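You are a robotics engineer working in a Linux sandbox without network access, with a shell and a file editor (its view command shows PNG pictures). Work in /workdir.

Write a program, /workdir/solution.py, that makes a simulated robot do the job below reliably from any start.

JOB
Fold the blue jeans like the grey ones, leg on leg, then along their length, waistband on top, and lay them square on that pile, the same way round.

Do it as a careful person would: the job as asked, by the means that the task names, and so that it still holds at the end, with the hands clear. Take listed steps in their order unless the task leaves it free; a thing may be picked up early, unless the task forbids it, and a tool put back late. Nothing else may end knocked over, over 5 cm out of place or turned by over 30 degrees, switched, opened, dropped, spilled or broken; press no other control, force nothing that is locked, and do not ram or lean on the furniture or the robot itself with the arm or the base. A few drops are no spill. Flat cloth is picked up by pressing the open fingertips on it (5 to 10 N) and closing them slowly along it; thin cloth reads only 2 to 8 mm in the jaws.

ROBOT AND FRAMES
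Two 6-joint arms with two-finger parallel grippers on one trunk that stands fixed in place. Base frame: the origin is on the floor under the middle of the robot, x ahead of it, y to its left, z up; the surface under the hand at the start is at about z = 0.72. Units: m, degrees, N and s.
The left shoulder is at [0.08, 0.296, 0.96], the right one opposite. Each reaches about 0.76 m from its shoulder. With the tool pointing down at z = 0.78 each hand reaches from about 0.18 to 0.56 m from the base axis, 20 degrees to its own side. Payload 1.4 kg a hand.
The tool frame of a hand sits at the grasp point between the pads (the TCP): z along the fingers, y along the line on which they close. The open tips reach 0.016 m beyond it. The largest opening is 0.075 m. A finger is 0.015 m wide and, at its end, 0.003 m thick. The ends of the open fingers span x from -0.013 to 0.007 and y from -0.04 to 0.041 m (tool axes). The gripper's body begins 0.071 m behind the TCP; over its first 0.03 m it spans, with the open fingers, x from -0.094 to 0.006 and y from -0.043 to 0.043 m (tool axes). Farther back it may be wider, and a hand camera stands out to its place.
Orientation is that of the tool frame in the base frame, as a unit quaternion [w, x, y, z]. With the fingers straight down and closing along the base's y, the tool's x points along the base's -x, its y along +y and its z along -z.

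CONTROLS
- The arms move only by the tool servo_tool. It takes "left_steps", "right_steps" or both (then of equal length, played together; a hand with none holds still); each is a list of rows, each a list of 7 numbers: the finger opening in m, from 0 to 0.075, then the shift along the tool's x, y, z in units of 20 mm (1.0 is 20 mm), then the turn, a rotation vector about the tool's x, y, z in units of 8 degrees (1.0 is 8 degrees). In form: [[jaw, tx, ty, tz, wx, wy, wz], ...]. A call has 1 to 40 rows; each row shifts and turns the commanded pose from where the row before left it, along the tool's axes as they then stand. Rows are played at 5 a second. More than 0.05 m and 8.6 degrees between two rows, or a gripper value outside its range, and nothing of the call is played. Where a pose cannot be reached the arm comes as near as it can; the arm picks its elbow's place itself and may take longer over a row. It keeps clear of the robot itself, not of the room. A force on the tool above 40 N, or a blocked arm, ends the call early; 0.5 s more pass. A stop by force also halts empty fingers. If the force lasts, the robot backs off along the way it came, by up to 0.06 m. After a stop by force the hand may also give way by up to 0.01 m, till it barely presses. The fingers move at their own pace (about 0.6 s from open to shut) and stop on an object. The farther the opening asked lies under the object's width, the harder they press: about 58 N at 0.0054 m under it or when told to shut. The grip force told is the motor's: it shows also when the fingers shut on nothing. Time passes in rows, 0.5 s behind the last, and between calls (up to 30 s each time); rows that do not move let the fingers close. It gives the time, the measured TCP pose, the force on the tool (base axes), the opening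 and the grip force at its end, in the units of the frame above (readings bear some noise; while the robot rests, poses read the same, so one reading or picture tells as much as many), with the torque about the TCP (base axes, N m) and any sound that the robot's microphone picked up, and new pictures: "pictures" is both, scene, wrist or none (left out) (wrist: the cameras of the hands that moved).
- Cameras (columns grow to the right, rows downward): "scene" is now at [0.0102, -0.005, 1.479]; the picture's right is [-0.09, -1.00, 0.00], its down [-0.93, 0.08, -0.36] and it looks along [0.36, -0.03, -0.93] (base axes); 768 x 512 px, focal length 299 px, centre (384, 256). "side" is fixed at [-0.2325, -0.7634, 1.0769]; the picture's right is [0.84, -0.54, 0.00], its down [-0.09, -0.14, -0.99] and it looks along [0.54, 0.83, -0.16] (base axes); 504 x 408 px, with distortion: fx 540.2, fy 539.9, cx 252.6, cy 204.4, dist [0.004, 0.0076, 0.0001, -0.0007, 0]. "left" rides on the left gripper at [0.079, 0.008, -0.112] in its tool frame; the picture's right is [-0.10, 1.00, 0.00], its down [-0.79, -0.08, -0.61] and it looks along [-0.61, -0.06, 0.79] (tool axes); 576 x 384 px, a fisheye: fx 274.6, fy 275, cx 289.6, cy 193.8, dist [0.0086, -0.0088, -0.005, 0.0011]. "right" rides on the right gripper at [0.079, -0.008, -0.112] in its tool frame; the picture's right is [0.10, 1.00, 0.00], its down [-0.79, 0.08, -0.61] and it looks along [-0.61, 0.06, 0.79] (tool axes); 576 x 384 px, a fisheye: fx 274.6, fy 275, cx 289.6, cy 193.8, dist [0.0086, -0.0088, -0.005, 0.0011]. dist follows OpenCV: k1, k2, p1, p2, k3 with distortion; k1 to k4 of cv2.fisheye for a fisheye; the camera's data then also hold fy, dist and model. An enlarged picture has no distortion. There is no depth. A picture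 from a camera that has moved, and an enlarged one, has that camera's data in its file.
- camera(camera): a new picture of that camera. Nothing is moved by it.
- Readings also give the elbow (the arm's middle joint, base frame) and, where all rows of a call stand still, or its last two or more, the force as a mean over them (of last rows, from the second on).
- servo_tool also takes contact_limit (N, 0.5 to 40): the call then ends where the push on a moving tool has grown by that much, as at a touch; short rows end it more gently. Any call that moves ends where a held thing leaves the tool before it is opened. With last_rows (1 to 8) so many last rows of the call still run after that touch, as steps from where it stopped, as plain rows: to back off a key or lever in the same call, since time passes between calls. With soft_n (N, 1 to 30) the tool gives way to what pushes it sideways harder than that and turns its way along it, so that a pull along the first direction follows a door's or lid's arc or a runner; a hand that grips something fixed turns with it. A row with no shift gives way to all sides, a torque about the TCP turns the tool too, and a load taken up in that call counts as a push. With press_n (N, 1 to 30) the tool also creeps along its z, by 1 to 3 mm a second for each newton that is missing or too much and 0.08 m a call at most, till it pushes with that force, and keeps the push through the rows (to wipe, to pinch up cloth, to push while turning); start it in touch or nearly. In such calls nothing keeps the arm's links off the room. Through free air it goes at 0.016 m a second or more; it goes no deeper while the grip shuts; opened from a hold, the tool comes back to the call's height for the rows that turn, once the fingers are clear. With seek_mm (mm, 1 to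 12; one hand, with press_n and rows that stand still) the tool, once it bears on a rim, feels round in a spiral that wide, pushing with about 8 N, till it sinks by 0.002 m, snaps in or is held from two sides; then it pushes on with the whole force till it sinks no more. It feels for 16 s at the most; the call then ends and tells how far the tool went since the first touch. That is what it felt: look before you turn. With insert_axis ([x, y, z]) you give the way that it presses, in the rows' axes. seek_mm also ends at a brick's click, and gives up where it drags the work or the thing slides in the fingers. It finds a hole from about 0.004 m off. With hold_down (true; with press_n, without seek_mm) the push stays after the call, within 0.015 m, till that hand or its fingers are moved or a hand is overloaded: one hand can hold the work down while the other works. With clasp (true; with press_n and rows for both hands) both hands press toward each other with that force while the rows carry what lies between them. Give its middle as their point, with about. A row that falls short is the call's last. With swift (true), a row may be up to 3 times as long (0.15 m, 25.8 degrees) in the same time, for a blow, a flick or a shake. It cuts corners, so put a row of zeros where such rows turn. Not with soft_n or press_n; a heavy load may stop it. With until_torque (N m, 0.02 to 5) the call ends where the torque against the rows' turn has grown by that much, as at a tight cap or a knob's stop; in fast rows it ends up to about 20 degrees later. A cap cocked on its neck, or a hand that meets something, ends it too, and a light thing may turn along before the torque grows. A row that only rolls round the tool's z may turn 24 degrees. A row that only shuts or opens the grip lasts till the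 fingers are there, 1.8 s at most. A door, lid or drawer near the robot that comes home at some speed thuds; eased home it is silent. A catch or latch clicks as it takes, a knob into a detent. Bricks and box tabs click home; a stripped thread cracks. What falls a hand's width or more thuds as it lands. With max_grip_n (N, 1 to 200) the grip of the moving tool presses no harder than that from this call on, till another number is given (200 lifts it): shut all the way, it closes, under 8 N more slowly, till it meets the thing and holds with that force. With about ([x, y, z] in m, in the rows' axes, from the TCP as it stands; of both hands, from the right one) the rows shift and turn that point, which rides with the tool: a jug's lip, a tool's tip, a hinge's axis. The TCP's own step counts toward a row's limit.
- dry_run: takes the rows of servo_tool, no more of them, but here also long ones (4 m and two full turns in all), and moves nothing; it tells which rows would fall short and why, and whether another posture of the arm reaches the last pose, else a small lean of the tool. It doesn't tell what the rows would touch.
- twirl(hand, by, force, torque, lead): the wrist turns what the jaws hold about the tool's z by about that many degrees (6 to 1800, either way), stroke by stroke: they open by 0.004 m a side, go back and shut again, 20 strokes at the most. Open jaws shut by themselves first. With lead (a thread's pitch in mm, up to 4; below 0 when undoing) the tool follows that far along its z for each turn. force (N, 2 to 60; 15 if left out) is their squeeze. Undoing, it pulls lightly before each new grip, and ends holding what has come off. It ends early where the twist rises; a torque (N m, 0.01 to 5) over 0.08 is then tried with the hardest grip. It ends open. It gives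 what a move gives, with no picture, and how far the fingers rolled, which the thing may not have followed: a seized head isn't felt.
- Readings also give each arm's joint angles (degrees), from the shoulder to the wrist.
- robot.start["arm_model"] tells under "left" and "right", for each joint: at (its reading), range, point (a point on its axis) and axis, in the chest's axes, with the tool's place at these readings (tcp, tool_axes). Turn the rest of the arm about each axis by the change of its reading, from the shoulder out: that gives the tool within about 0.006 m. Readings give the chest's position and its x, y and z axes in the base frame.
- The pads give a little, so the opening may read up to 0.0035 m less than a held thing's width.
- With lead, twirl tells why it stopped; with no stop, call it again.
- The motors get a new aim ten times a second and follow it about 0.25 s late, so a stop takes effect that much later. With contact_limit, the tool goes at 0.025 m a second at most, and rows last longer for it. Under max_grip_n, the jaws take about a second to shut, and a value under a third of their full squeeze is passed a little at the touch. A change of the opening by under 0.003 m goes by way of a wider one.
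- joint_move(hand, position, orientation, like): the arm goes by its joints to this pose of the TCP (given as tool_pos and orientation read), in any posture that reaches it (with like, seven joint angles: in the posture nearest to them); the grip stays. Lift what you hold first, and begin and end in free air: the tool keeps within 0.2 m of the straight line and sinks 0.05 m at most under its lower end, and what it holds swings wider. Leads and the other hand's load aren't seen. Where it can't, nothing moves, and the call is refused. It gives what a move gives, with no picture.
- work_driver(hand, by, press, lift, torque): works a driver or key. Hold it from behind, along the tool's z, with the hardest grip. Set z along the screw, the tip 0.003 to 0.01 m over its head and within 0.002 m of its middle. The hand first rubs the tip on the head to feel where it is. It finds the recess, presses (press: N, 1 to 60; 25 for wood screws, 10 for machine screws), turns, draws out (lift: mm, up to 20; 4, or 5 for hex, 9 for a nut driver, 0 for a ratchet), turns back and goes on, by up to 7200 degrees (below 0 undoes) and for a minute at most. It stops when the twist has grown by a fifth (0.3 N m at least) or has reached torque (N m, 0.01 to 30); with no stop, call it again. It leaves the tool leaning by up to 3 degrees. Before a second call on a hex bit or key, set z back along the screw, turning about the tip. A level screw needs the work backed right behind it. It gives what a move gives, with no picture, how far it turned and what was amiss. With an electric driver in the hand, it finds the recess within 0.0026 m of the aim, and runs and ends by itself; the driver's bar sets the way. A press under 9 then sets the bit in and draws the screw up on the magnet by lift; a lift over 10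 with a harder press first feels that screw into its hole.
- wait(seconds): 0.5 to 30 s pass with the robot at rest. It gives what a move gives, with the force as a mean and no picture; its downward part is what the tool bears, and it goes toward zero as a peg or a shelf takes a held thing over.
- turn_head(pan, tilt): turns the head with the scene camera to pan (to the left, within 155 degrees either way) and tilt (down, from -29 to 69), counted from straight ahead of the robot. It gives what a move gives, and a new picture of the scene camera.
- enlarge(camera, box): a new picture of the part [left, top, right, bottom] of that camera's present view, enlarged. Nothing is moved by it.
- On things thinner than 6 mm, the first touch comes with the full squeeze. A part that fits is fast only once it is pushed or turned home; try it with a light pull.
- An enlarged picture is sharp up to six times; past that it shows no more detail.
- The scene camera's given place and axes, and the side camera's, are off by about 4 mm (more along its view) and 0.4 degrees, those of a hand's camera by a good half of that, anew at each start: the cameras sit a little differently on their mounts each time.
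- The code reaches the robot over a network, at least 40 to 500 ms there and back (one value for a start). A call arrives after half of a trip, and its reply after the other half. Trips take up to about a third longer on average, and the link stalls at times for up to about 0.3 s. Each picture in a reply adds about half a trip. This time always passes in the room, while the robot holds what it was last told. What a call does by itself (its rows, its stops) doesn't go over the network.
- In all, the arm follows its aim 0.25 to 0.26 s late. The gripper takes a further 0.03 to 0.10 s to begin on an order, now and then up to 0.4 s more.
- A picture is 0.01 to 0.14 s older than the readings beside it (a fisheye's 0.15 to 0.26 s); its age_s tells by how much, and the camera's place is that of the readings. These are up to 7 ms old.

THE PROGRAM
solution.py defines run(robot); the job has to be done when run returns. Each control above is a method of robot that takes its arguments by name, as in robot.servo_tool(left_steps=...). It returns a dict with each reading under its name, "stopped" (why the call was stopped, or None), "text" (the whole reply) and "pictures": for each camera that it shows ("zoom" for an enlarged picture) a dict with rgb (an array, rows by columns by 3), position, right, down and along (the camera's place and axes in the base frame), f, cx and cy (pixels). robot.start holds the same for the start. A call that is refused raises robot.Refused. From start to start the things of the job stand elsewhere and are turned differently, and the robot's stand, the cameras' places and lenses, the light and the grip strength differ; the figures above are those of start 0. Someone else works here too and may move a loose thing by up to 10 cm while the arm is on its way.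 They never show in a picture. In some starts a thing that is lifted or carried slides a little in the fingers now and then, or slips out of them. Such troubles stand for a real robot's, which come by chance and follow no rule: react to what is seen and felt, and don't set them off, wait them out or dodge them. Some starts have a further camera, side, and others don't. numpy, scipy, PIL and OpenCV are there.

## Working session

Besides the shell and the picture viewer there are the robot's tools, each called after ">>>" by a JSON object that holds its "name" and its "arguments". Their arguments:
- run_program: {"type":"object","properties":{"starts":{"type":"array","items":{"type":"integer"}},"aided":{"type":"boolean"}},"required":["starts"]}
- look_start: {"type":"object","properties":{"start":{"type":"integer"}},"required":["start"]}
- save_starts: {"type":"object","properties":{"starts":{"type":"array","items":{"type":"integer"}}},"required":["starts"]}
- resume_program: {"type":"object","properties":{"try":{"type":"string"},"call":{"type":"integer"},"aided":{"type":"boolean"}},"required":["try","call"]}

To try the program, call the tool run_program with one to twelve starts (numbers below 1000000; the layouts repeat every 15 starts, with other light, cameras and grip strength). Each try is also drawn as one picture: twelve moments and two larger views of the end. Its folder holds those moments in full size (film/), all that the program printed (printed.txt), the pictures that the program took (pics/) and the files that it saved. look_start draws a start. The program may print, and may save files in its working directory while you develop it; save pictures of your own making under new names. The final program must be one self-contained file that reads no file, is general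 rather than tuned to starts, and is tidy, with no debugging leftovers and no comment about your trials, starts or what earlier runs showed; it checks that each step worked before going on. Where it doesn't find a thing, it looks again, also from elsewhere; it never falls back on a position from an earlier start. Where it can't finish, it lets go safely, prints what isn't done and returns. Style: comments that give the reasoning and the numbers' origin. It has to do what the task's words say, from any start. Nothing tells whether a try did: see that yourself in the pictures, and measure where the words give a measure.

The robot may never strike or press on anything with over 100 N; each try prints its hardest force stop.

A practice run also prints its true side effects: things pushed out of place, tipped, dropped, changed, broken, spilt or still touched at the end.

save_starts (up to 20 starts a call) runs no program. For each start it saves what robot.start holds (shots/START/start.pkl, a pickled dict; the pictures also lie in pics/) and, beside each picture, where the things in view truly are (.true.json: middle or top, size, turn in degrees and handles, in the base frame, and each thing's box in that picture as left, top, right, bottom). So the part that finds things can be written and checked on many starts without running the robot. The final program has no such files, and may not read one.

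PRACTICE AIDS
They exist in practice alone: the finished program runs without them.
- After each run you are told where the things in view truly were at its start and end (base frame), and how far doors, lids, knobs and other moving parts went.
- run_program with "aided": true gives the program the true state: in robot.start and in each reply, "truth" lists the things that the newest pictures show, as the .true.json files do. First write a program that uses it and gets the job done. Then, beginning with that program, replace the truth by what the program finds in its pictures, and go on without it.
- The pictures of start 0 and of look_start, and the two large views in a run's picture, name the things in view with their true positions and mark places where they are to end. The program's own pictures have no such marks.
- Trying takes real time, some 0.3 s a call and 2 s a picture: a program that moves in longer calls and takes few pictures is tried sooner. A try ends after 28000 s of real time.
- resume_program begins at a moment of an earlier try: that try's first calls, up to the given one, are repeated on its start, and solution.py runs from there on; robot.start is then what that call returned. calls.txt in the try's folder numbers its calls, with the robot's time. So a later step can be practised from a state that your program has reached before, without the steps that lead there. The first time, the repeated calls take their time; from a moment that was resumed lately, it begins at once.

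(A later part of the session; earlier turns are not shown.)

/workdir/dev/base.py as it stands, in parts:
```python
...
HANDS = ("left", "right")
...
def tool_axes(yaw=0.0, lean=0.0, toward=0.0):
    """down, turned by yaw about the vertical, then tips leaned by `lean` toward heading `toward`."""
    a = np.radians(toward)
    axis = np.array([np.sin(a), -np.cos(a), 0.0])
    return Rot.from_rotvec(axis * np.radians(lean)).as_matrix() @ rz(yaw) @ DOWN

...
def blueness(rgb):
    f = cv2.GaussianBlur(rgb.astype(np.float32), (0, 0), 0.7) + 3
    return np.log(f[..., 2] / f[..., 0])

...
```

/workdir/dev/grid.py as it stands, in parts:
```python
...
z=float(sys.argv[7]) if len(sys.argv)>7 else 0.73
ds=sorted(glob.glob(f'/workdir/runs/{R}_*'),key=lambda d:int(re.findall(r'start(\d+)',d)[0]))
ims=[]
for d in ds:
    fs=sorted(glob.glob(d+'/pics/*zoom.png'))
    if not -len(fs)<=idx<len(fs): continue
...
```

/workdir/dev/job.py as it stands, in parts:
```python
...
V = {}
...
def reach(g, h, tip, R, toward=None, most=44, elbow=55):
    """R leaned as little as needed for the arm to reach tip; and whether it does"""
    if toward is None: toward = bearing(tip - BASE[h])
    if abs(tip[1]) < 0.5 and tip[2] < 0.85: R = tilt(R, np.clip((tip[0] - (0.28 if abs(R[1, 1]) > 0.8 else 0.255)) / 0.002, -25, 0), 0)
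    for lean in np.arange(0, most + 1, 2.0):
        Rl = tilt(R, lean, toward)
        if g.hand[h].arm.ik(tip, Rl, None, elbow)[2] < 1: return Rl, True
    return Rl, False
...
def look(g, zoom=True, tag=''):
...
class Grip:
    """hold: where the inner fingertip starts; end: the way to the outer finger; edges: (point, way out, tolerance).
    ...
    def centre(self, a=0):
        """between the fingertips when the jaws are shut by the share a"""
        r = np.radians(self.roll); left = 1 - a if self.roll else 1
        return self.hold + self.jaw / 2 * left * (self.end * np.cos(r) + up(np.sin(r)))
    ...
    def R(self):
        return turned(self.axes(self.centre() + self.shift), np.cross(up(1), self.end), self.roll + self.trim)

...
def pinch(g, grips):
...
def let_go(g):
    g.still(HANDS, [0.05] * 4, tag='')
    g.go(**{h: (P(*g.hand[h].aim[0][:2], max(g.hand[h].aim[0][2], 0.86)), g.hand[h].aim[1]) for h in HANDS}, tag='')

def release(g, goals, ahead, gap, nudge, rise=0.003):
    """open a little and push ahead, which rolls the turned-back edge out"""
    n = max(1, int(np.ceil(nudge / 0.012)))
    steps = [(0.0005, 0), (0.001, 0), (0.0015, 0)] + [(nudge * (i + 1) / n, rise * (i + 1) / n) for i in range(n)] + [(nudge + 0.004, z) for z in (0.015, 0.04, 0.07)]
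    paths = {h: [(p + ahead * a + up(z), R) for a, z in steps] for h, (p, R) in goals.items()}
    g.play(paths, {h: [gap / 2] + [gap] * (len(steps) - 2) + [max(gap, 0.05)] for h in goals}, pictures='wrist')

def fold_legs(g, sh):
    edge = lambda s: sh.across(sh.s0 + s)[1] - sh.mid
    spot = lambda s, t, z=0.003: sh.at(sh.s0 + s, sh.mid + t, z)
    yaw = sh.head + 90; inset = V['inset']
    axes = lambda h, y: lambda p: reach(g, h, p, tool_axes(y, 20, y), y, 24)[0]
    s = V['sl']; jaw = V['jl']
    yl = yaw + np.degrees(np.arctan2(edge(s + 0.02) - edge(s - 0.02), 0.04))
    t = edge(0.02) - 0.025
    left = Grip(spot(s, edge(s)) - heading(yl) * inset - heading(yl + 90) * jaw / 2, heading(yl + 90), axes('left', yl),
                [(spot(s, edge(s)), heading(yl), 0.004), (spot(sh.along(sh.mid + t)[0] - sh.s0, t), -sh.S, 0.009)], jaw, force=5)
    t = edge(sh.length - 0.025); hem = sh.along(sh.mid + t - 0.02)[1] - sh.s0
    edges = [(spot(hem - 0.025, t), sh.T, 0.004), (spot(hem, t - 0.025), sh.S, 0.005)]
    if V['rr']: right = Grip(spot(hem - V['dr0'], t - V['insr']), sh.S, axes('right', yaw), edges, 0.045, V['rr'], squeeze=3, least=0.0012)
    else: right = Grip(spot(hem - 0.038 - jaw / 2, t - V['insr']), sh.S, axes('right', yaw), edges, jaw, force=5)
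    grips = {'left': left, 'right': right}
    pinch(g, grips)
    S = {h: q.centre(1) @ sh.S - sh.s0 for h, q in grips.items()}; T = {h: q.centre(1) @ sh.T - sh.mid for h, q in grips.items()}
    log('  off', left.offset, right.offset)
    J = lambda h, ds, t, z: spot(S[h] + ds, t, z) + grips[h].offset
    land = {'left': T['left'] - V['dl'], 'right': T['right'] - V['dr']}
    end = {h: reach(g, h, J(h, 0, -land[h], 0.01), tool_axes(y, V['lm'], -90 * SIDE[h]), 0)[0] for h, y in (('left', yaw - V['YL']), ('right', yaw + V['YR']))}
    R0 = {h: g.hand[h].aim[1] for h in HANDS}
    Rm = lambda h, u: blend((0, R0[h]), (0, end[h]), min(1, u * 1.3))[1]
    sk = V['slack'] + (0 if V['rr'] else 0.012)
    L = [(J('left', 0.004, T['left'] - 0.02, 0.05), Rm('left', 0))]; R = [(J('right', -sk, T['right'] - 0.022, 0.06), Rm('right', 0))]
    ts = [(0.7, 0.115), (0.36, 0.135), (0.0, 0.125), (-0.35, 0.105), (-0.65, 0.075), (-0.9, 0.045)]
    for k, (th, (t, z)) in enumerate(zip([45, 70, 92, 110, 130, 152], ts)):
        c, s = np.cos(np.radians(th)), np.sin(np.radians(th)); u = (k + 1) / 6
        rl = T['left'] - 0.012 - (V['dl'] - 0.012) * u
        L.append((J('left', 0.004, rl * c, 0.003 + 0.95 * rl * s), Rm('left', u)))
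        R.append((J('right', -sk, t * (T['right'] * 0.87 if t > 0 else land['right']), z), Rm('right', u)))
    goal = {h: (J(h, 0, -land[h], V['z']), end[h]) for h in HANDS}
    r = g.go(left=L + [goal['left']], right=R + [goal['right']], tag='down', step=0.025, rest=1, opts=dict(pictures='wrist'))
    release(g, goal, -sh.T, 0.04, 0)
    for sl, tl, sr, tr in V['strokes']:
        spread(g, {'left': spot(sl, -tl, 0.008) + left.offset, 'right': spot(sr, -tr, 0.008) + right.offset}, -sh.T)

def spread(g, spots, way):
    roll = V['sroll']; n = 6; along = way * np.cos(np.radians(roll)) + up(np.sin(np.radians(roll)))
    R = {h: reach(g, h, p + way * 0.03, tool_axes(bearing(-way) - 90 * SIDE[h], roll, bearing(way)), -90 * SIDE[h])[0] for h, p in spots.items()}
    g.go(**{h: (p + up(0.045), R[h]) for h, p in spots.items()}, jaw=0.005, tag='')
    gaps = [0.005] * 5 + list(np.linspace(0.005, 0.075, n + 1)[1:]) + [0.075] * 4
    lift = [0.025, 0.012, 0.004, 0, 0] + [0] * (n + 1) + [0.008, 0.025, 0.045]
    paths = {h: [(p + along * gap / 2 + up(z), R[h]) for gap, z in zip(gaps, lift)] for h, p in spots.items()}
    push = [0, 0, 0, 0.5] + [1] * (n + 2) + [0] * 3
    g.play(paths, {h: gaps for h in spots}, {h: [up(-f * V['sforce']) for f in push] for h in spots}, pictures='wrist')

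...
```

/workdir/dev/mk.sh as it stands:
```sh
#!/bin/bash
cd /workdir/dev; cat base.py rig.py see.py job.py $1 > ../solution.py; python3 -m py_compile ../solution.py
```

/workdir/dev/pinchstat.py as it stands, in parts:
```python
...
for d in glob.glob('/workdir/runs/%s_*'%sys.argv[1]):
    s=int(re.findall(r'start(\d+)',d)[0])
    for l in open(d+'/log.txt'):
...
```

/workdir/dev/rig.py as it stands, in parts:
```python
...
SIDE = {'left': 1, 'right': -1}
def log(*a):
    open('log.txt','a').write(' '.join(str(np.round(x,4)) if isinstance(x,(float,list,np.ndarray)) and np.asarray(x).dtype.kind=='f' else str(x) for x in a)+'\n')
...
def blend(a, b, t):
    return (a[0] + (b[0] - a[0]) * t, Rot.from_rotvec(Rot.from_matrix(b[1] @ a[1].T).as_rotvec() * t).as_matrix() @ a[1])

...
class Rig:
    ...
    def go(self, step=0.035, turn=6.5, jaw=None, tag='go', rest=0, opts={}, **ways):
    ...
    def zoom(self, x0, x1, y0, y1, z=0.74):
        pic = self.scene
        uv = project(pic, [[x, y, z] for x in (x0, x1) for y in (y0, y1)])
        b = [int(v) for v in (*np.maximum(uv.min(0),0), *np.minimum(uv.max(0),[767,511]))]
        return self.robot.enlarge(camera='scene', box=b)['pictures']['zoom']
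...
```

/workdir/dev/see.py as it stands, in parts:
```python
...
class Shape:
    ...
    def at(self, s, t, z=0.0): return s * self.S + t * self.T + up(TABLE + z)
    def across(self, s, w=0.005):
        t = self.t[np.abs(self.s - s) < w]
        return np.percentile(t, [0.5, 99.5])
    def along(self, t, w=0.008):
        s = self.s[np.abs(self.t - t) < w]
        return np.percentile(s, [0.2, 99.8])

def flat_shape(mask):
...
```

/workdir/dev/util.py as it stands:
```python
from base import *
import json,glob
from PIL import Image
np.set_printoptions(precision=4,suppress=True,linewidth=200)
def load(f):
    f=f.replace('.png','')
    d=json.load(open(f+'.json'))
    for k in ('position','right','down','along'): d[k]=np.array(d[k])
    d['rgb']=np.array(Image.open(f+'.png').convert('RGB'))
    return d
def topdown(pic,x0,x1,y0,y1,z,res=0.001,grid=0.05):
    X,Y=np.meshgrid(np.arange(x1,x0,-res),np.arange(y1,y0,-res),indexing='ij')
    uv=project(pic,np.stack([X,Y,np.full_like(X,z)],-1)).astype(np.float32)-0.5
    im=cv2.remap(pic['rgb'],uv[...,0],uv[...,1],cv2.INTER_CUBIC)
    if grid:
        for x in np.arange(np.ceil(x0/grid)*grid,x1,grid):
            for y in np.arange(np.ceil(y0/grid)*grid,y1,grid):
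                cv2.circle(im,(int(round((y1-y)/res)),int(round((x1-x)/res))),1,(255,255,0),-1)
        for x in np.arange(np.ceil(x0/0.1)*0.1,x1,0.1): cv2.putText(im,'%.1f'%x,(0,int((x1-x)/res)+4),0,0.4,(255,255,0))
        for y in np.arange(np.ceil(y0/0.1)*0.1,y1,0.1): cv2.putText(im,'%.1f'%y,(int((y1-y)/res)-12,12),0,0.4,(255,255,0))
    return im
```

View /workdir/pics/m.png

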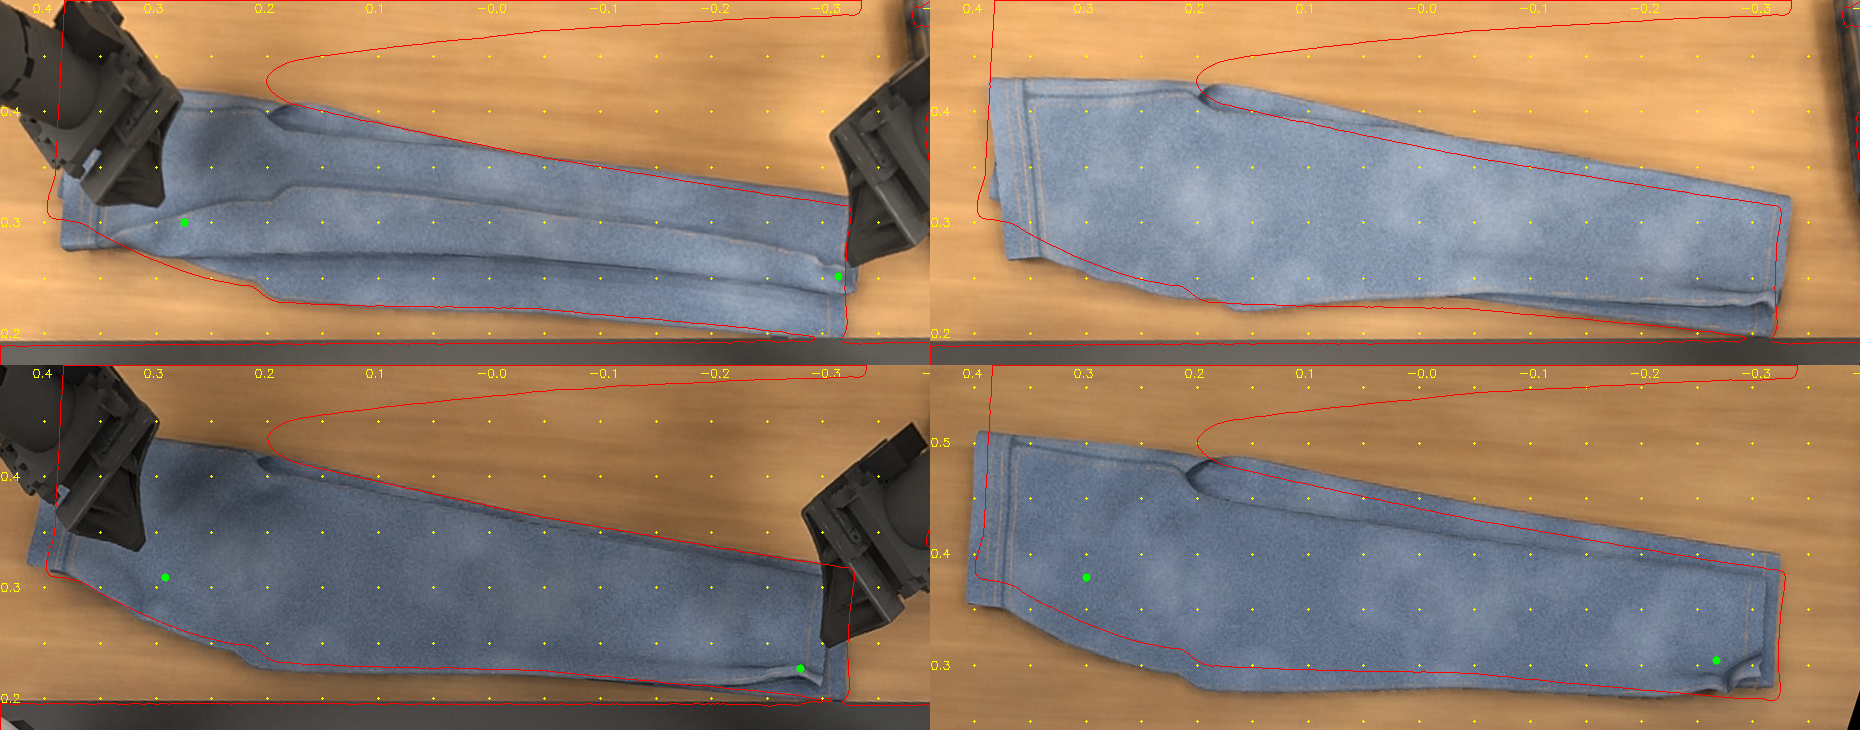

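```bash
cd /workdir/dev; python3 - <<'E'
s=open('job.py').read()
a=s.index("def fold_legs"); b=s.index("def spread")
s=s[:a]+'''def fold_legs(g, sh):
    spot = lambda s, t, z=0.003: sh.at(sh.s0 + s, sh.mid + t, z)
    yaw = sh.head + 90
    grips = {}
    for h, sign in (('left', -1), ('right', 1)):
        t = sh.across(sh.s0 + 0.02 if sign < 0 else sh.s1 - 0.025)[1] - sh.mid
        end = sh.along(sh.mid + t - 0.02)[int(sign > 0)] - sh.s0
        edges = [(spot(end - sign * 0.02, t), sh.T, 0.004), (spot(end, t - 0.025), sign * sh.S, 0.005)]
        grips[h] = Grip(spot(end - sign * V['d' + h], t - V['i' + h]), sign * sh.S, lambda p, h=h: reach(g, h, p, tool_axes(yaw, 20, yaw), yaw, 24)[0],
                        edges, V['j' + h], V['rr'], squeeze=3, least=0.0012)
    pinch(g, grips)
    S = {h: q.centre(1) @ sh.S - sh.s0 for h, q in grips.items()}; T = {h: q.centre(1) @ sh.T - sh.mid for h, q in grips.items()}
    log('  off', grips['left'].offset, grips['right'].offset)
    J = lambda h, t, z: spot(S[h] + SIDE[h] * V['s' + h], t, z) + grips[h].offset
    land = {'left': T['left'] - V['dl'], 'right': T['right'] - V['dr']}
    end = {h: reach(g, h, J(h, -land[h], 0.01), tool_axes(y, V['lm'], -90 * SIDE[h]), 0)[0] for h, y in (('left', yaw - V['YL']), ('right', yaw + V['YR']))}
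    R0 = {h: g.hand[h].aim[1] for h in HANDS}
    Rm = lambda h, u: blend((0, R0[h]), (0, end[h]), min(1, u * 1.3))[1]
    L = [(J('left', T['left'] - 0.018, 0.045), Rm('left', 0))]; R = [(J('right', T['right'] - 0.022, 0.06), Rm('right', 0))]
    ts = [(0.7, 0.115), (0.36, 0.135), (0.0, 0.125), (-0.35, 0.105), (-0.65, 0.075), (-0.9, 0.045)]
    for k, (th, (t, z)) in enumerate(zip([45, 70, 92, 110, 130, 152], ts)):
        c, s = np.cos(np.radians(th)), np.sin(np.radians(th)); u = (k + 1) / 6
        rl = T['left'] - 0.012 - (V['dl'] - 0.012) * u
        L.append((J('left', rl * c, 0.003 + V['hl'] * rl * s), Rm('left', u)))
        R.append((J('right', t * (T['right'] * 0.87 if t > 0 else land['right']), z), Rm('right', u)))
    goal = {h: (J(h, -land[h], V['z']), end[h]) for h in HANDS}
    r = g.go(left=L + [goal['left']], right=R + [goal['right']], tag='down', step=0.025, rest=1, opts=dict(pictures='both'))
    release(g, goal, -sh.T, 0.04, 0)
    for sl, tl, sr, tr in V['strokes']:
        g.zoom(0.15, 0.65, sh.at(sh.s1, 0)[1] - 0.1, sh.at(sh.s0, 0)[1] + 0.1) if tl < 0.06 else 0
        spread(g, {'left': spot(sl, -tl, 0.008) + grips['left'].offset, 'right': spot(sr, -tr, 0.008) + grips['right'].offset}, -sh.T)

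'''+s[b:]
open('job.py','w').write(s)
E
cat > exp19.py <<'E'
KEY={299.4:0,389.9:1,339.0:3,286.1:4,315.2:5,391.1:6,321.4:7,393.7:8,315.8:9,352.1:10,369.4:11,383.8:12,311.7:13,368.5:14}
def run(robot):
    import warnings; warnings.simplefilter('ignore')
    g=Rig(robot)
    k=KEY.get(round(robot.start['pictures']['scene']['f'],1),2)
    V.update(K=12,dleft=0.03,dright=0.028,ileft=0.011,iright=0.011,jleft=0.05,jright=0.045,sleft=0.005,sright=0.008,rr=6,dl=0.02,dr=0.02,z=0.012,YL=45,YR=45,lm=20,hl=0.9,
             strokes=[(0.24,0.05,0.50,0.085),(0.24,0.095,0.56,0.125)],sroll=12,sforce=3)
    V.update({0:{},1:dict(dl=0.01,dr=0.01),2:dict(YL=80,YR=80),3:dict(dl=0.03),4:dict(YL=80,YR=80,lm=30),5:dict(dleft=0.04,jleft=0.06),7:dict(sleft=0.012,sright=0.012),8:dict(),9:dict(YL=0,YR=0,lm=0),11:dict(ileft=0.008,iright=0.008),13:dict(YL=80,dleft=0.022,dright=0.022),14:dict(sleft=0,sright=0.003)}.get(k,{}))
    robot.turn_head(pan=-5,tilt=60)
    v=look(g,False,'flat'); sh=flat_shape(v.blue)
    try:
        log('legs'); fold_legs(g,sh)
    except Again as e: log('GAVE UP',e); let_go(g)
    look(g,tag='end')
E
./mk.sh exp19.py; rm -f log.txt; python3 fake.py 0 1 3 2; grep -E "ik miss|down" log.txt | cut -c1-150
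```

```text
start 0 time 41 calls 18
start 1 time 45 calls 20
start 3 time 41 calls 18
start 2 time 41 calls 18
down   t=21.7 L [0.299 0.342 0.724] err [-8. -0. -8.] [-0.  1. -1.] F [ 0.1  0.2 -0.3] w 0.005 
down   t=21.7 R [ 0.195 -0.289  0.726] err [-9. -2. -6.] [-0.  1.  1.] F [-0.6  0.4 -0.6] w 0.005 
down   t=25.3 L [0.285 0.346 0.724] err [-8.  1. -8.] [ 0.  1. -1.] F [ 0.1  0.2 -0.2] w 0.005 
down   t=25.3 R [ 0.181 -0.291  0.727] err [-9. -2. -5.] [-0.  1.  1.] F [0.3 0.6 0. ] w 0.005 
down   t=21.9 L [0.381 0.354 0.721] err [ -8.   3. -11.] [ 0.  1. -1.] F [-0.3  0.5 -0.3] w 0.005 
down   t=21.9 R [ 0.265 -0.282  0.725] err [-8.  2. -7.] [1. 1. 1.] F [-0.1  0.5  0.3] w 0.005 
down   t=22.1 L [0.325 0.167 0.723] err [-9. -0. -9.] [0. 2. 1.] F [-0.1 -1.  -0.1] w 0.005 
down   t=22.1 R [ 0.229 -0.454  0.724] err [-8.  2. -8.] [0. 1. 1.] F [-0.1 -0.5  0.3] w 0.005 
```

>>> {"name": "run_program", "arguments": {"starts": [0,1,2,3,4,5,7,8,9,11,13,14], "aided": true}}

```text
start 0: the program ran to its end; ended at 47 s after 20 calls; force stops 0; side effects: none; picture: runs/025_start0/film.png
truly, at the start (base frame, m): blue jeans middle [0.417, 0.023, 0.724]
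truly, at the end (base frame, m): blue jeans middle [0.329, 0.027, 0.727]; folded grey jeans middle [0.358, -0.507, 0.76], turned -88.0 degrees; folded grey jeans middle [0.366, -0.505, 0.733], turned -91.0 degrees; gold baseball topper middle [0.191, -0.952, 0.763], turned 45.0 degrees

start 1: the program ran to its end; ended at 51 s after 20 calls; force stops 0; side effects: none; picture: runs/025_start1/film.png
truly, at the start (base frame, m): blue jeans middle [0.417, 0.023, 0.724]
truly, at the end (base frame, m): blue jeans middle [0.314, 0.028, 0.727]; folded grey jeans middle [0.349, -0.503, 0.76], turned -76.0 degrees; folded grey jeans middle [0.357, -0.5, 0.733], turned -79.0 degrees; gold baseball topper middle [0.191, -0.952, 0.763], turned 45.0 degrees

start 2: the program ran to its end; ended at 67 s after 35 calls; force stops 0; side effects: none; picture: runs/025_start2/film.png
truly, at the start (base frame, m): blue jeans middle [0.452, -0.154, 0.724]
truly, at the end (base frame, m): blue jeans middle [0.455, -0.148, 0.723]; folded grey jeans middle [0.398, -0.686, 0.76], turned -96.0 degrees; folded grey jeans middle [0.406, -0.686, 0.733], turned -98.0 degrees

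start 3: the program ran to its end; ended at 79 s after 43 calls; force stops 0; side effects: none; picture: runs/025_start3/film.png
truly, at the start (base frame, m): blue jeans middle [0.487, 0.023, 0.724]
truly, at the end (base frame, m): blue jeans middle [0.339, -0.142, 0.722]; folded grey jeans middle [0.408, -0.523, 0.76], turned -92.0 degrees; folded grey jeans middle [0.416, -0.522, 0.733], turned -95.0 degrees

start 4: the program ran to its end; ended at 47 s after 20 calls; force stops 0; side effects: none; picture: runs/025_start4/film.png
truly, at the start (base frame, m): blue jeans middle [0.452, 0.129, 0.724]; folded grey jeans middle [0.423, -0.393, 0.76], turned -100.0 degrees; folded grey jeans middle [0.432, -0.394, 0.733], turned -102.0 degrees
truly, at the end (base frame, m): blue jeans middle [0.37, 0.134, 0.727]; gold baseball topper middle [0.226, -0.846, 0.763], turned 45.0 degrees; gold acorn nut middle [0.322, -0.842, 0.74], turned 45.0 degrees; folded grey jeans middle [0.423, -0.393, 0.76], turned -100.0 degrees

start 5: the program ran to its end; ended at 46 s after 20 calls; force stops 0; side effects: none; picture: runs/025_start5/film.png
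truly, at the start (base frame, m): blue jeans middle [0.417, -0.048, 0.724]
truly, at the end (base frame, m): blue jeans middle [0.324, -0.04, 0.728]; folded grey jeans middle [0.375, -0.574, 0.76], turned -112.0 degrees; folded grey jeans middle [0.383, -0.576, 0.733], turned -115.0 degrees

start 7: the program ran to its end; ended at 59 s after 22 calls; force stops 0; side effects: none; picture: runs/025_start7/film.png
truly, at the start (base frame, m): blue jeans middle [0.417, -0.048, 0.724]
truly, at the end (base frame, m): blue jeans middle [0.342, -0.041, 0.728]; folded grey jeans middle [0.364, -0.58, 0.76], turned -100.0 degrees; folded grey jeans middle [0.372, -0.581, 0.733], turned -103.0 degrees

start 8: the program ran to its end; ended at 70 s after 33 calls; force stops 0; side effects: none; picture: runs/025_start8/film.png
truly, at the start (base frame, m): blue jeans middle [0.523, 0.059, 0.724]; folded grey jeans middle [0.506, -0.446, 0.76], turned -105.0 degrees
truly, at the end (base frame, m): blue jeans middle [0.525, 0.06, 0.723]; gold baseball topper middle [0.297, -0.917, 0.763], turned 45.0 degrees

start 9: the program ran to its end; ended at 61 s after 31 calls; force stops 0; side effects: none; picture: runs/025_start9/film.png
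truly, at the start (base frame, m): blue jeans middle [0.452, -0.012, 0.724]
truly, at the end (base frame, m): blue jeans middle [0.453, -0.012, 0.723]; folded grey jeans middle [0.381, -0.554, 0.76], turned -91.0 degrees; folded grey jeans middle [0.389, -0.553, 0.733], turned -94.0 degrees

start 11: the program ran to its end; ended at 50 s after 22 calls; force stops 0; side effects: none; picture: runs/025_start11/film.png
truly, at the start (base frame, m): blue jeans middle [0.487, 0.023, 0.724]
truly, at the end (base frame, m): blue jeans middle [0.413, 0.031, 0.727]; folded grey jeans middle [0.466, -0.465, 0.76], turned -111.0 degrees

start 13: the program ran to its end; ended at 56 s after 22 calls; force stops 0; side effects: none; picture: runs/025_start13/film.png
truly, at the start (base frame, m): blue jeans middle [0.417, 0.023, 0.724]; folded grey jeans middle [0.382, -0.49, 0.76], turned -81.0 degrees; folded grey jeans middle [0.39, -0.488, 0.733], turned -83.0 degrees
truly, at the end (base frame, m): blue jeans middle [0.344, 0.024, 0.727]; folded grey jeans middle [0.382, -0.49, 0.76], turned -81.0 degrees; folded grey jeans middle [0.39, -0.488, 0.733], turned -83.0 degrees

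start 14: the program ran to its end; ended at 61 s after 22 calls; force stops 0; side effects: none; picture: runs/025_start14/film.png
truly, at the start (base frame, m): blue jeans middle [0.452, -0.083, 0.724]
truly, at the end (base frame, m): blue jeans middle [0.359, -0.076, 0.727]; folded grey jeans middle [0.394, -0.619, 0.76], turned -93.0 degrees; folded grey jeans middle [0.402, -0.618, 0.733], turned -95.0 degrees
```

```bash
cd /workdir/dev; cat > two.py <<'E'
# two.py run res i j [..] : zooms i, j side by side, one row per start, same window (from the last one)
from util import *
import sys,re
R=sys.argv[1]; res=float(sys.argv[2]); idx=[int(a) for a in sys.argv[3:]]
ds=sorted(glob.glob(f'/workdir/runs/{R}_*'),key=lambda d:int(re.findall(r'start(\d+)',d)[0])); rows=[]; z=0.73; hx,hy=0.125,0.385
for d in ds:
    fs=sorted(glob.glob(d+'/pics/*zoom.png'))
    p=load(fs[idx[-1]]); b=blueness(p['rgb']); w=np.median(b[b<-0.45]); v,u=np.nonzero(cv2.erode((b>w+0.87).astype(np.uint8),np.ones((7,7))))
    r=p['along']+np.outer((u-p['cx'])/p['f'],p['right'])+np.outer((v-p['cy'])/p['f'],p['down'])
    q=p['position']+r*((z-p['position'][2])/r[:,2:]); c=np.percentile(q,[0.5,99.5],axis=0).mean(0); ims=[]
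    for i in idx:
        a=topdown(load(fs[min(i,len(fs)-1)]),c[0]-hx,c[0]+hx,c[1]-hy,c[1]+hy,z,res,grid=0)[:int(2*hx/res)-1,:int(2*hy/res)-1]
        a=np.clip(a*(125/np.median(a[a>0])),0,255).astype(np.uint8); cv2.putText(a,re.findall(r'start(\d+)',d)[0],(a.shape[1]//2+40,18),0,0.6,(255,255,255),2); ims.append(np.pad(a,((0,2),(0,2),(0,0))))
    rows.append(np.hstack(ims))
if len(idx)<=2:
    if len(rows)%2: rows.append(rows[0]*0)
    rows=[np.hstack(rows[i:i+2]) for i in range(0,len(rows),2)]
Image.fromarray(np.vstack(rows)).save('/workdir/pics/m.png')
E
python3 two.py 025 0.0016 0 -1; for s in 0 1 2 3 4 5 7 8 9 11 13 14; do echo "== $s"; grep -E "  w |MISS|down|TEXT|TRUE end|GAVE" ../runs/025_start$s/log.txt | cut -c1-150; done
```

```text
== 0
  w ['left', 'right'] [0.004  0.0026] [4.2 5.1] [0.0034 0.0026] [7.  8.4]
down   t=26.9 L [0.335 0.355 0.733] err [ 1. -1.  1.] [-1. -0. -0.] F [1.6 0.  6.6] w 0.0035 
down   t=26.9 R [ 0.215 -0.289  0.732] err [-9.  1.  0.] [1. 1. 0.] F [1.4 0.4 4.4] w 0.0016 
TRUE end [0.329 0.027 0.727] [[0.309, 0.388, 0.73], [0.21, -0.32, 0.729], [0.33, -0.326, 0.723], [0.443, 0.384, 0.73]] 0.754 None None
== 1
  w ['left', 'right'] [0.0022 0.0017] [2.8 7.9] [0.0022 0.0017] [50.9 51.4]
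down   t=28.6 L [0.32  0.346 0.734] err [-1. -7.  2.] [-1.  1. -0.] F [ 1.5 -0.9  6.3] w 0.0018 
down   t=28.6 R [ 0.21  -0.287  0.731] err [-6.  2. -1.] [ 0.  1. -0.] F [-0.2  1.1  2.7] w 0.0017 
TRUE end [0.314 0.028 0.727] [[0.305, 0.387, 0.728], [0.204, -0.318, 0.727], [0.325, -0.326, 0.725], [0.423, 0.385, 0.736]] 0.758 None None
== 2
  w ['left', 'right'] [0.0074 0.    ] [5.5 4.3] [0.0074 0.    ] [30.2 44.3]
  MISS ['right']
  w ['right'] [0.0003] [5.3] [0.0003] [39.9]
  MISS ['right']
  w ['right'] [0.0001] [4.] [0.0001] [44.3]
  MISS ['right']
  w ['right'] [0.0001] [5.1] [0.0001] [43.]
  MISS ['right']
GAVE UP no grip
TRUE end [ 0.455 -0.148  0.723] [[0.342, 0.219, 0.731], [0.23, -0.492, 0.728], [0.636, -0.512, 0.728], [0.613, 0.194, 0.729]] 0.739 None None
== 3
  w ['left', 'right'] [0.0044 0.    ] [5.4 6. ] [0.0022 0.    ] [60.5 42.7]
  MISS ['right']
  w ['right'] [0.] [7.1] [0.] [47.]
  MISS ['right']
  w ['right'] [0.] [6.] [0.] [46.3]
  MISS ['right']
  w ['right'] [0.0001] [5.8] [0.0001] [40.1]
  MISS ['right']
GAVE UP no grip
TRUE end [ 0.339 -0.142  0.722] [[0.398, 0.181, 0.73], [0.134, -0.499, 0.636], [0.157, -0.547, 0.674], [0.586, -0.016, 0.723]] 0.749 None None
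== 4
  w ['left', 'right'] [0.0027 0.0024] [3.2 6.6] [0.0026 0.0024] [14.7 36.6]
down   t=27.3 L [0.375 0.453 0.737] err [ 5. -5.  5.] [ 1. -1. 14.] F [ 0.5 -0.5  5.8] w 0.0026 
down   t=27.3 R [ 0.269 -0.18   0.732] err [0. 2. 0.] [ 1.  0. -1.] F [ 0.5 -1.5  7.5] w 0.002 
TRUE end [0.37  0.134 0.727] [[0.34, 0.495, 0.731], [0.243, -0.212, 0.728], [0.373, -0.216, 0.722], [0.481, 0.491, 0.734]] 0.758 None None
== 5
  w ['left', 'right'] [0.0032 0.0049] [10.   2.5] [0.0031 0.0019] [50.8 51.2]
down   t=26.4 L [0.338 0.272 0.731] err [-1. -1. -1.] [-0. -0.  0.] F [ 1.1 -0.3  4.5] w 0.003 
down   t=26.4 R [ 0.233 -0.356  0.733] err [-5.  3.  1.] [ 1.  1. -0.] F [1.7 1.7 8. ] w 0.0018 
TRUE end [ 0.324 -0.04   0.728] [[0.307, 0.319, 0.73], [0.212, -0.388, 0.728], [0.346, -0.39, 0.722], [0.422, 0.318, 0.729]] 0.768 None None
== 7
  w ['left', 'right'] [0.0017 0.0031] [5.2 4.1] [0.0017 0.0029] [51.9 11.6]
down   t=34.5 L [0.387 0.273 0.732] err [-0. -1.  0.] [-0. -0.  0.] F [ 1.7 -1.3  4.1] w 0.0017 
down   t=34.5 R [ 0.225 -0.346  0.732] err [-8.  6. -0.] [ 1.  1. -0.] F [1.3 2.8 4.3] w 0.003 
TRUE end [ 0.342 -0.041  0.728] [[0.307, 0.317, 0.731], [0.203, -0.383, 0.728], [0.335, -0.388, 0.729], [0.457, 0.314, 0.734]] 0.765 None None
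== 8
  w ['left', 'right'] [0.0001 0.0022] [3.9 4.4] [0.0001 0.0022] [30.7 54. ]
  MISS ['left']
  w ['left'] [0.] [4.6] [0.] [25.2]
  MISS ['left']
  w ['left'] [0.0016] [4.] [0.0011] [47.1]
  MISS ['left']
  w ['left'] [0.] [4.2] [0.] [25.4]
  MISS ['left']
GAVE UP no grip
TRUE end [0.525 0.06  0.723] [[0.413, 0.428, 0.731], [0.298, -0.283, 0.728], [0.707, -0.3, 0.731], [0.682, 0.412, 0.725]] 0.739 None None
== 9
  w ['left', 'right'] [0.0015 0.    ] [2.2 7.4] [0.0013 0.    ] [53.2 38.1]
  MISS ['right']
  w ['right'] [0.0001] [6.2] [0.0001] [41.]
  MISS ['right']
  w ['right'] [0.0002] [6.4] [0.0002] [41.]
  MISS ['right']
  w ['right'] [0.] [6.5] [0.] [35.7]
  MISS ['right']
GAVE UP no grip
TRUE end [ 0.453 -0.012  0.723] [[0.341, 0.356, 0.731], [0.228, -0.355, 0.728], [0.63, -0.373, 0.729], [0.613, 0.329, 0.724]] 0.739 None None
== 11
  w ['left', 'right'] [0.0059 0.0027] [4.4 5.9] [0.0021 0.0026] [55.6  8.8]
down   t=30.1 L [0.464 0.348 0.736] err [ 2. -3.  4.] [-1.  0.  0.] F [ 0.9 -0.3  6.1] w 0.0025 
down   t=30.1 R [ 0.288 -0.285  0.731] err [-2.  2. -1.] [0. 0. 0.] F [1.  0.4 4. ] w 0.0026 
TRUE end [0.413 0.031 0.727] [[0.374, 0.388, 0.731], [0.28, -0.317, 0.728], [0.4, -0.323, 0.722], [0.537, 0.385, 0.731]] 0.759 None None
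== 13
  w ['left', 'right'] [0.0014 0.005 ] [1.6 9.2] [0.0014 0.0022] [52.5 52.1]
down   t=33.4 L [0.394 0.35  0.732] err [ 1. -3.  0.] [-0. -0. -1.] F [ 0.9 -1.5  5.5] w 0.0002 
down   t=33.4 R [ 0.236 -0.3    0.731] err [-1.  3. -1.] [ 1. -0. -0.] F [1.9 1.4 3.1] w 0.0022 
TRUE end [0.344 0.024 0.727] [[0.31, 0.386, 0.731], [0.197, -0.32, 0.728], [0.322, -0.327, 0.731], [0.495, 0.366, 0.73]] 0.751 None None
== 14
  w ['left', 'right'] [0.0077 0.0016] [9.3 3.3] [0.0025 0.0016] [54.3 53.8]
down   t=35.5 L [0.363 0.25  0.733] err [-2.  1.  1.] [-1.  0.  0.] F [ 0.6 -0.4  6.4] w 0.0026 
down   t=35.5 R [ 0.263 -0.393  0.734] err [1. 5. 2.] [ 1.  0. -0.] F [2.2 1.1 9.3] w 0.0016 
TRUE end [ 0.359 -0.076  0.727] [[0.34, 0.281, 0.729], [0.247, -0.424, 0.729], [0.367, -0.433, 0.723], [0.471, 0.28, 0.732]] 0.759 None None
```

View /workdir/pics/m.png

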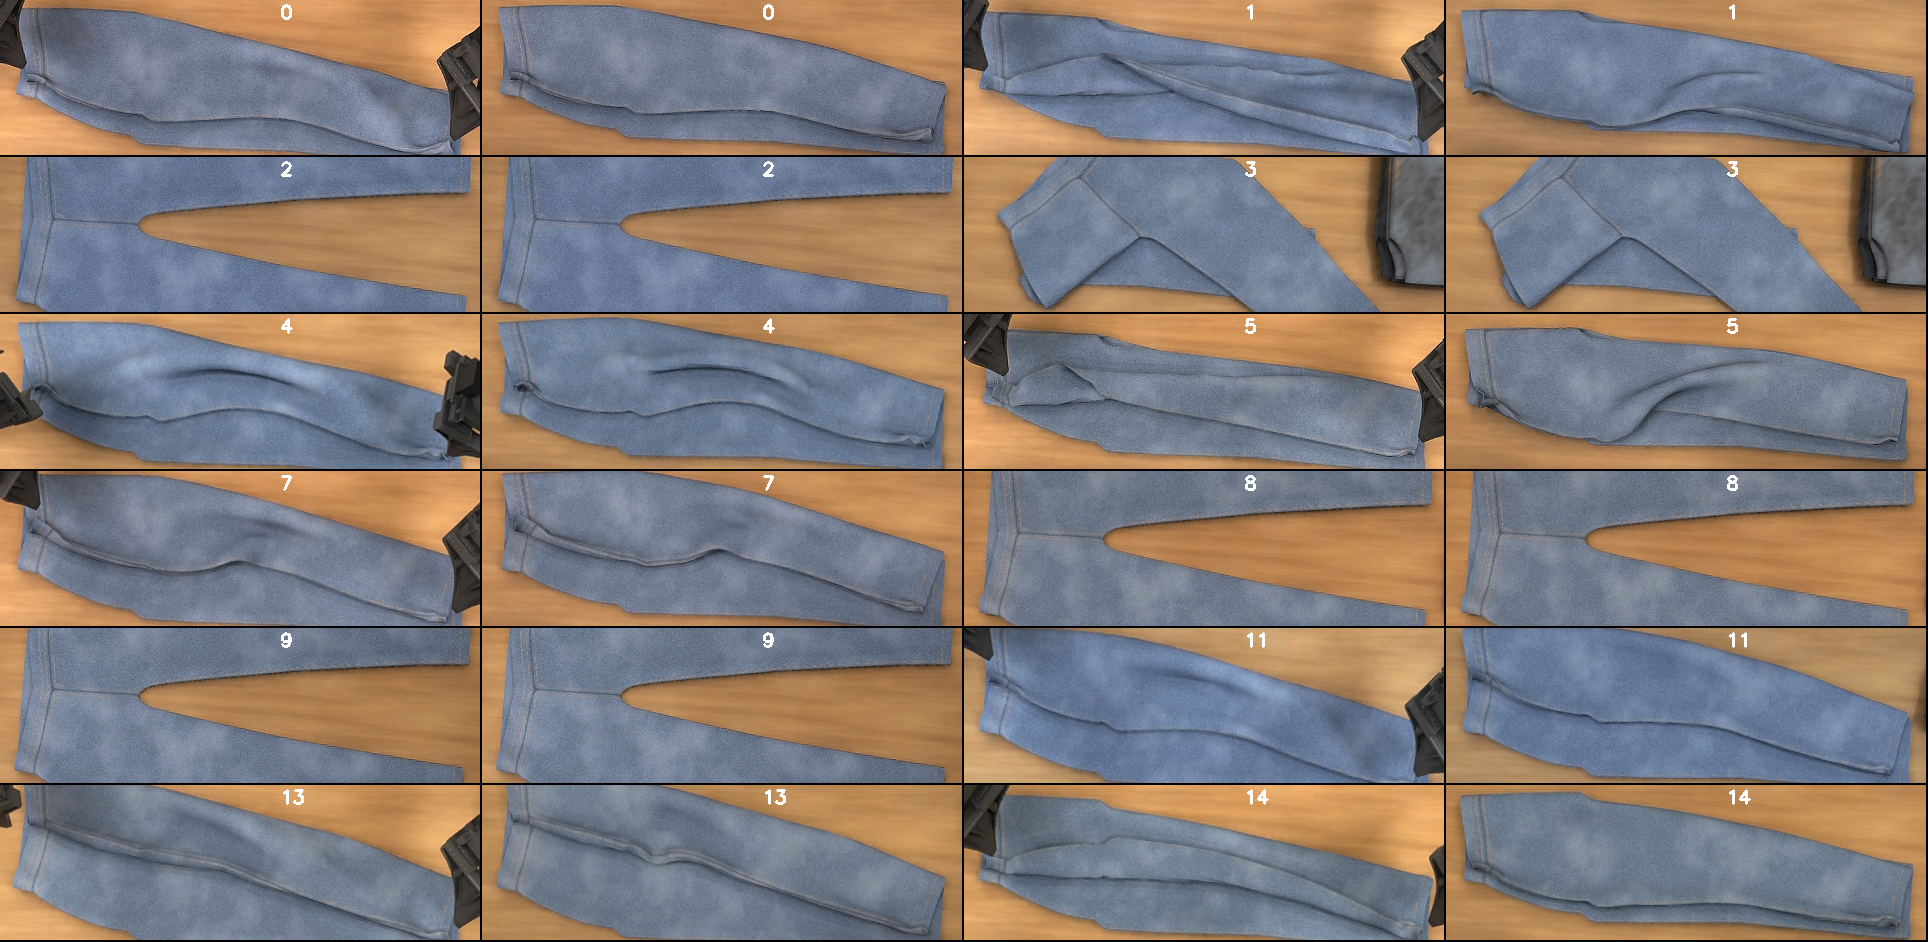

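```bash
cd /workdir/dev; for s in 2 3 7 9 11 13; do echo "== $s"; cut -c1-150 ../runs/025_start$s/log.txt | grep -v "^TRUE"; done
```

```text
== 2
legs
  settle l [0.018  0.0015] F [ 4.6 -0.1  9.2] tq 0.22 trim 0.0 err [-1. -1. -0.] lean 21
  settle r [ 0.032 -0.002] F [-5.9  1.7 10.6] tq 0.16 trim 0.0 err [-3. -0.  5.] lean 34
  settle l [0.003  0.0025] F [-0.7 -0.2  7.7] tq 0.12 trim 0.0 err [-3. -1.  0.] lean 23
  settle r [ 0.0045 -0.0015] F [-3.7 -1.2 11.3] tq 0.15 trim 0.0 err [-2. -1.  6.] lean 40
  settle r [0.0035 0.0015] F [-13.3   4.4  11.8] tq 0.23 trim 0.0 err [-2.  1.  6.] lean 40
  w ['left', 'right'] [0.0074 0.    ] [5.5 4.3] [0.0074 0.    ] [30.2 44.3]
  MISS ['right']
  settle r [ 0.0085 -0.0075] F [-0.2  0.  13.7] tq 0.25 trim 0.0 err [-3. -2.  6.] lean 39
  settle r [0.0005 0.    ] F [-12.7   3.9  13.5] tq 0.29 trim 0.0 err [-4.  2.  6.] lean 42
  w ['right'] [0.0003] [5.3] [0.0003] [39.9]
  MISS ['right']
  settle r [-0.003  -0.0015] F [-3.6  0.8 13.9] tq 0.26 trim 0.0 err [ 0. -2.  6.] lean 42
  w ['right'] [0.0001] [4.] [0.0001] [44.3]
  MISS ['right']
  settle r [ 0.002 -0.003] F [-2.2  0.6 16. ] tq 0.29 trim 0.0 err [-4. -2.  5.] lean 41
  w ['right'] [0.0001] [5.1] [0.0001] [43.]
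  MISS ['right']
GAVE UP no grip
== 3
legs
  settle l [0.0065 0.003 ] F [-0.9  0.6 11.2] tq 0.15 trim 0.0 err [-5.  1.  4.] lean 28
  settle r [ 0.0135 -0.0015] F [-4.8  0.8 11. ] tq 0.19 trim 0.0 err [-2.  2.  3.] lean 34
  settle l [-0.0045  0.002 ] F [-2.9 -0.2 10.4] tq 0.30 trim 0.0 err [-3.  1.  4.] lean 30
  settle r [-0.0035 -0.0025] F [-6.1  1.2 10.1] tq 0.25 trim 0.0 err [-2.  0.  3.] lean 36
  settle l [0.001  0.0025] F [-4.  -1.6 10.4] tq 0.19 trim 0.0 err [-4.  1.  4.] lean 30
  w ['left', 'right'] [0.0044 0.    ] [5.4 6. ] [0.0022 0.    ] [60.5 42.7]
  MISS ['right']
  settle r [-0.022  -0.0185] F [ 0.4 -0.4 11.4] tq 0.18 trim 0.0 err [-0. -2.  4.] lean 36
  settle r [-0.0045  0.0015] F [ 0.8 -0.4 10.5] tq 0.15 trim 0.0 err [ 1. -1.  3.] lean 32
  settle r [0.0045 0.0055] F [ 2.7  0.3 11.8] tq 0.22 trim 0.0 err [-2. -2.  2.] lean 30
  settle r [ 0.0045 -0.0015] F [-0.6  1.1  9.7] tq 0.18 trim 0.0 err [-3. -5.  3.] lean 32
  w ['right'] [0.] [7.1] [0.] [47.]
  MISS ['right']
  settle r [-0.003  0.001] F [-2.2  0.8 11.7] tq 0.20 trim 0.0 err [-3. -0.  2.] lean 32
  w ['right'] [0.] [6.] [0.] [46.3]
  MISS ['right']
  settle r [-0.006 -0.001] F [ 2.1  0.7 14.9] tq 0.30 trim 0.0 err [-1. -1.  2.] lean 32
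  settle r [0.0045 0.001 ] F [ 0.4  1.2 13.2] tq 0.23 trim 0.0 err [-2. -2.  2.] lean 30
  settle r [0.001  0.0005] F [-7.8  1.  14.2] tq 0.22 trim 0.0 err [-4. -1.  1.] lean 32
  w ['right'] [0.0001] [5.8] [0.0001] [40.1]
  MISS ['right']
GAVE UP no grip
== 7
legs
  settle l [0.036  0.0095] F [-0.4 -1.1  6.8] tq 0.09 trim 0.0 err [-7. -1. -8.] lean 20
  settle r [ 0.0095 -0.006 ] F [-1.7 -0.7  7.8] tq 0.05 trim 0.0 err [-2.  1. -2.] lean 21
  settle l [0.009  0.0005] F [ 1.3 -1.   7.5] tq 0.18 trim 0.2 err [-6.  1. -8.] lean 20
  settle r [ 0.     -0.0025] F [-11.8   2.    8.1] tq 0.14 trim 0.5 err [-3.  1. -2.] lean 20
  settle l [ 0.002  -0.0005] F [ 1.6 -0.4  7.7] tq 0.18 trim 0.2 err [-7.  2. -8.] lean 20
  w ['left', 'right'] [0.0017 0.0031] [5.2 4.1] [0.0017 0.0029] [51.9 11.6]
  off [ 0.0297  0.0065 -0.    ] [ 0.0047  0.0074 -0.    ]
down   t=34.5 L [0.387 0.273 0.732] err [-0. -1.  0.] [-0. -0.  0.] F [ 1.7 -1.3  4.1] w 0.0017 
down   t=34.5 R [ 0.225 -0.346  0.732] err [-8.  6. -0.] [ 1.  1. -0.] F [1.3 2.8 4.3] w 0.003 
== 9
legs
  settle l [ 0.0015 -0.0065] F [4.  1.3 8.2] tq 0.12 trim 0.0 err [-3. -1. -4.] lean 20
  settle r [0.0195 0.009 ] F [-2.7  1.2  9. ] tq 0.17 trim 0.0 err [-5.  2.  4.] lean 26
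  settle l [ 0.     -0.0015] F [3.4 1.9 8.9] tq 0.16 trim 0.0 err [-3. -1. -4.] lean 20
  settle r [-0.003  0.002] F [-5.3  2.  11.2] tq 0.24 trim 0.0 err [-2. -2.  5.] lean 30
  w ['left', 'right'] [0.0015 0.    ] [2.2 7.4] [0.0013 0.    ] [53.2 38.1]
  MISS ['right']
  settle r [-0.002 -0.003] F [ 3.9 -0.7 13.5] tq 0.27 trim 0.0 err [-0. -3.  5.] lean 30
  w ['right'] [0.0001] [6.2] [0.0001] [41.]
  MISS ['right']
  settle r [ 0.0025 -0.005 ] F [-0.4  1.1 12.2] tq 0.25 trim 0.0 err [-3. -3.  4.] lean 30
  w ['right'] [0.0002] [6.4] [0.0002] [41.]
  MISS ['right']
  settle r [-0.0005 -0.0005] F [-7.8  0.9 13.8] tq 0.24 trim 0.0 err [-2. -1.  4.] lean 30
  w ['right'] [0.] [6.5] [0.] [35.7]
  MISS ['right']
GAVE UP no grip
== 11
legs
  settle l [ 0.04   -0.0095] F [-4.2 -0.1  8.3] tq 0.10 trim 0.0 err [-2. -2. -4.] lean 22
  settle r [0.001 0.01 ] F [-5.9  0.9  7.5] tq 0.16 trim 0.0 err [-5.  3. -4.] lean 34
  settle l [ 0.0065 -0.002 ] F [-6.9 -1.5  8. ] tq 0.11 trim 0.0 err [-3. -3. -3.] lean 28
  settle r [-0.004   0.0005] F [ 3.   0.7 10.5] tq 0.29 trim 0.0 err [-3. -1. -4.] lean 34
  settle l [ 0.003 -0.002] F [ 1.3  1.  10. ] tq 0.22 trim 0.0 err [-3. -1. -3.] lean 30
  w ['left', 'right'] [0.0059 0.0027] [4.4 5.9] [0.0021 0.0026] [55.6  8.8]
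  off [ 0.0318 -0.0134 -0.    ] [-0.0065 -0.0095 -0.    ]
down   t=30.1 L [0.464 0.348 0.736] err [ 2. -3.  4.] [-1.  0.  0.] F [ 0.9 -0.3  6.1] w 0.0025 
down   t=30.1 R [ 0.288 -0.285  0.731] err [-2.  2. -1.] [0. 0. 0.] F [1.  0.4 4. ] w 0.0026 
== 13
legs
  settle l [ 0.039 -0.006] F [1.4 1.7 8. ] tq 0.13 trim 0.0 err [-7. -1. -9.] lean 20
  settle r [0.012 0.008] F [-0.4 -0.5  9.9] tq 0.16 trim 0.0 err [-2. -0.  2.] lean 21
  settle l [ 0.011  -0.0015] F [2.6 1.3 6.9] tq 0.11 trim 0.0 err [-6. -1. -8.] lean 20
  settle r [0.0015 0.002 ] F [ 7.6 -0.5 11.4] tq 0.28 trim 0.0 err [-3. -3.  2.] lean 20
  settle l [ 0.003  -0.0005] F [1.4 1.4 6.8] tq 0.08 trim 0.0 err [-6. -0. -8.] lean 20
  w ['left', 'right'] [0.0014 0.005 ] [1.6 9.2] [0.0014 0.0022] [52.5 52.1]
  off [ 0.0327 -0.0084 -0.    ] [ 0.008  -0.0123  0.    ]
down   t=33.4 L [0.394 0.35  0.732] err [ 1. -3.  0.] [-0. -0. -1.] F [ 0.9 -1.5  5.5] w 0.0002 
down   t=33.4 R [ 0.236 -0.3    0.731] err [-1.  3. -1.] [ 1. -0. -0.] F [1.9 1.4 3.1] w 0.0022 
```

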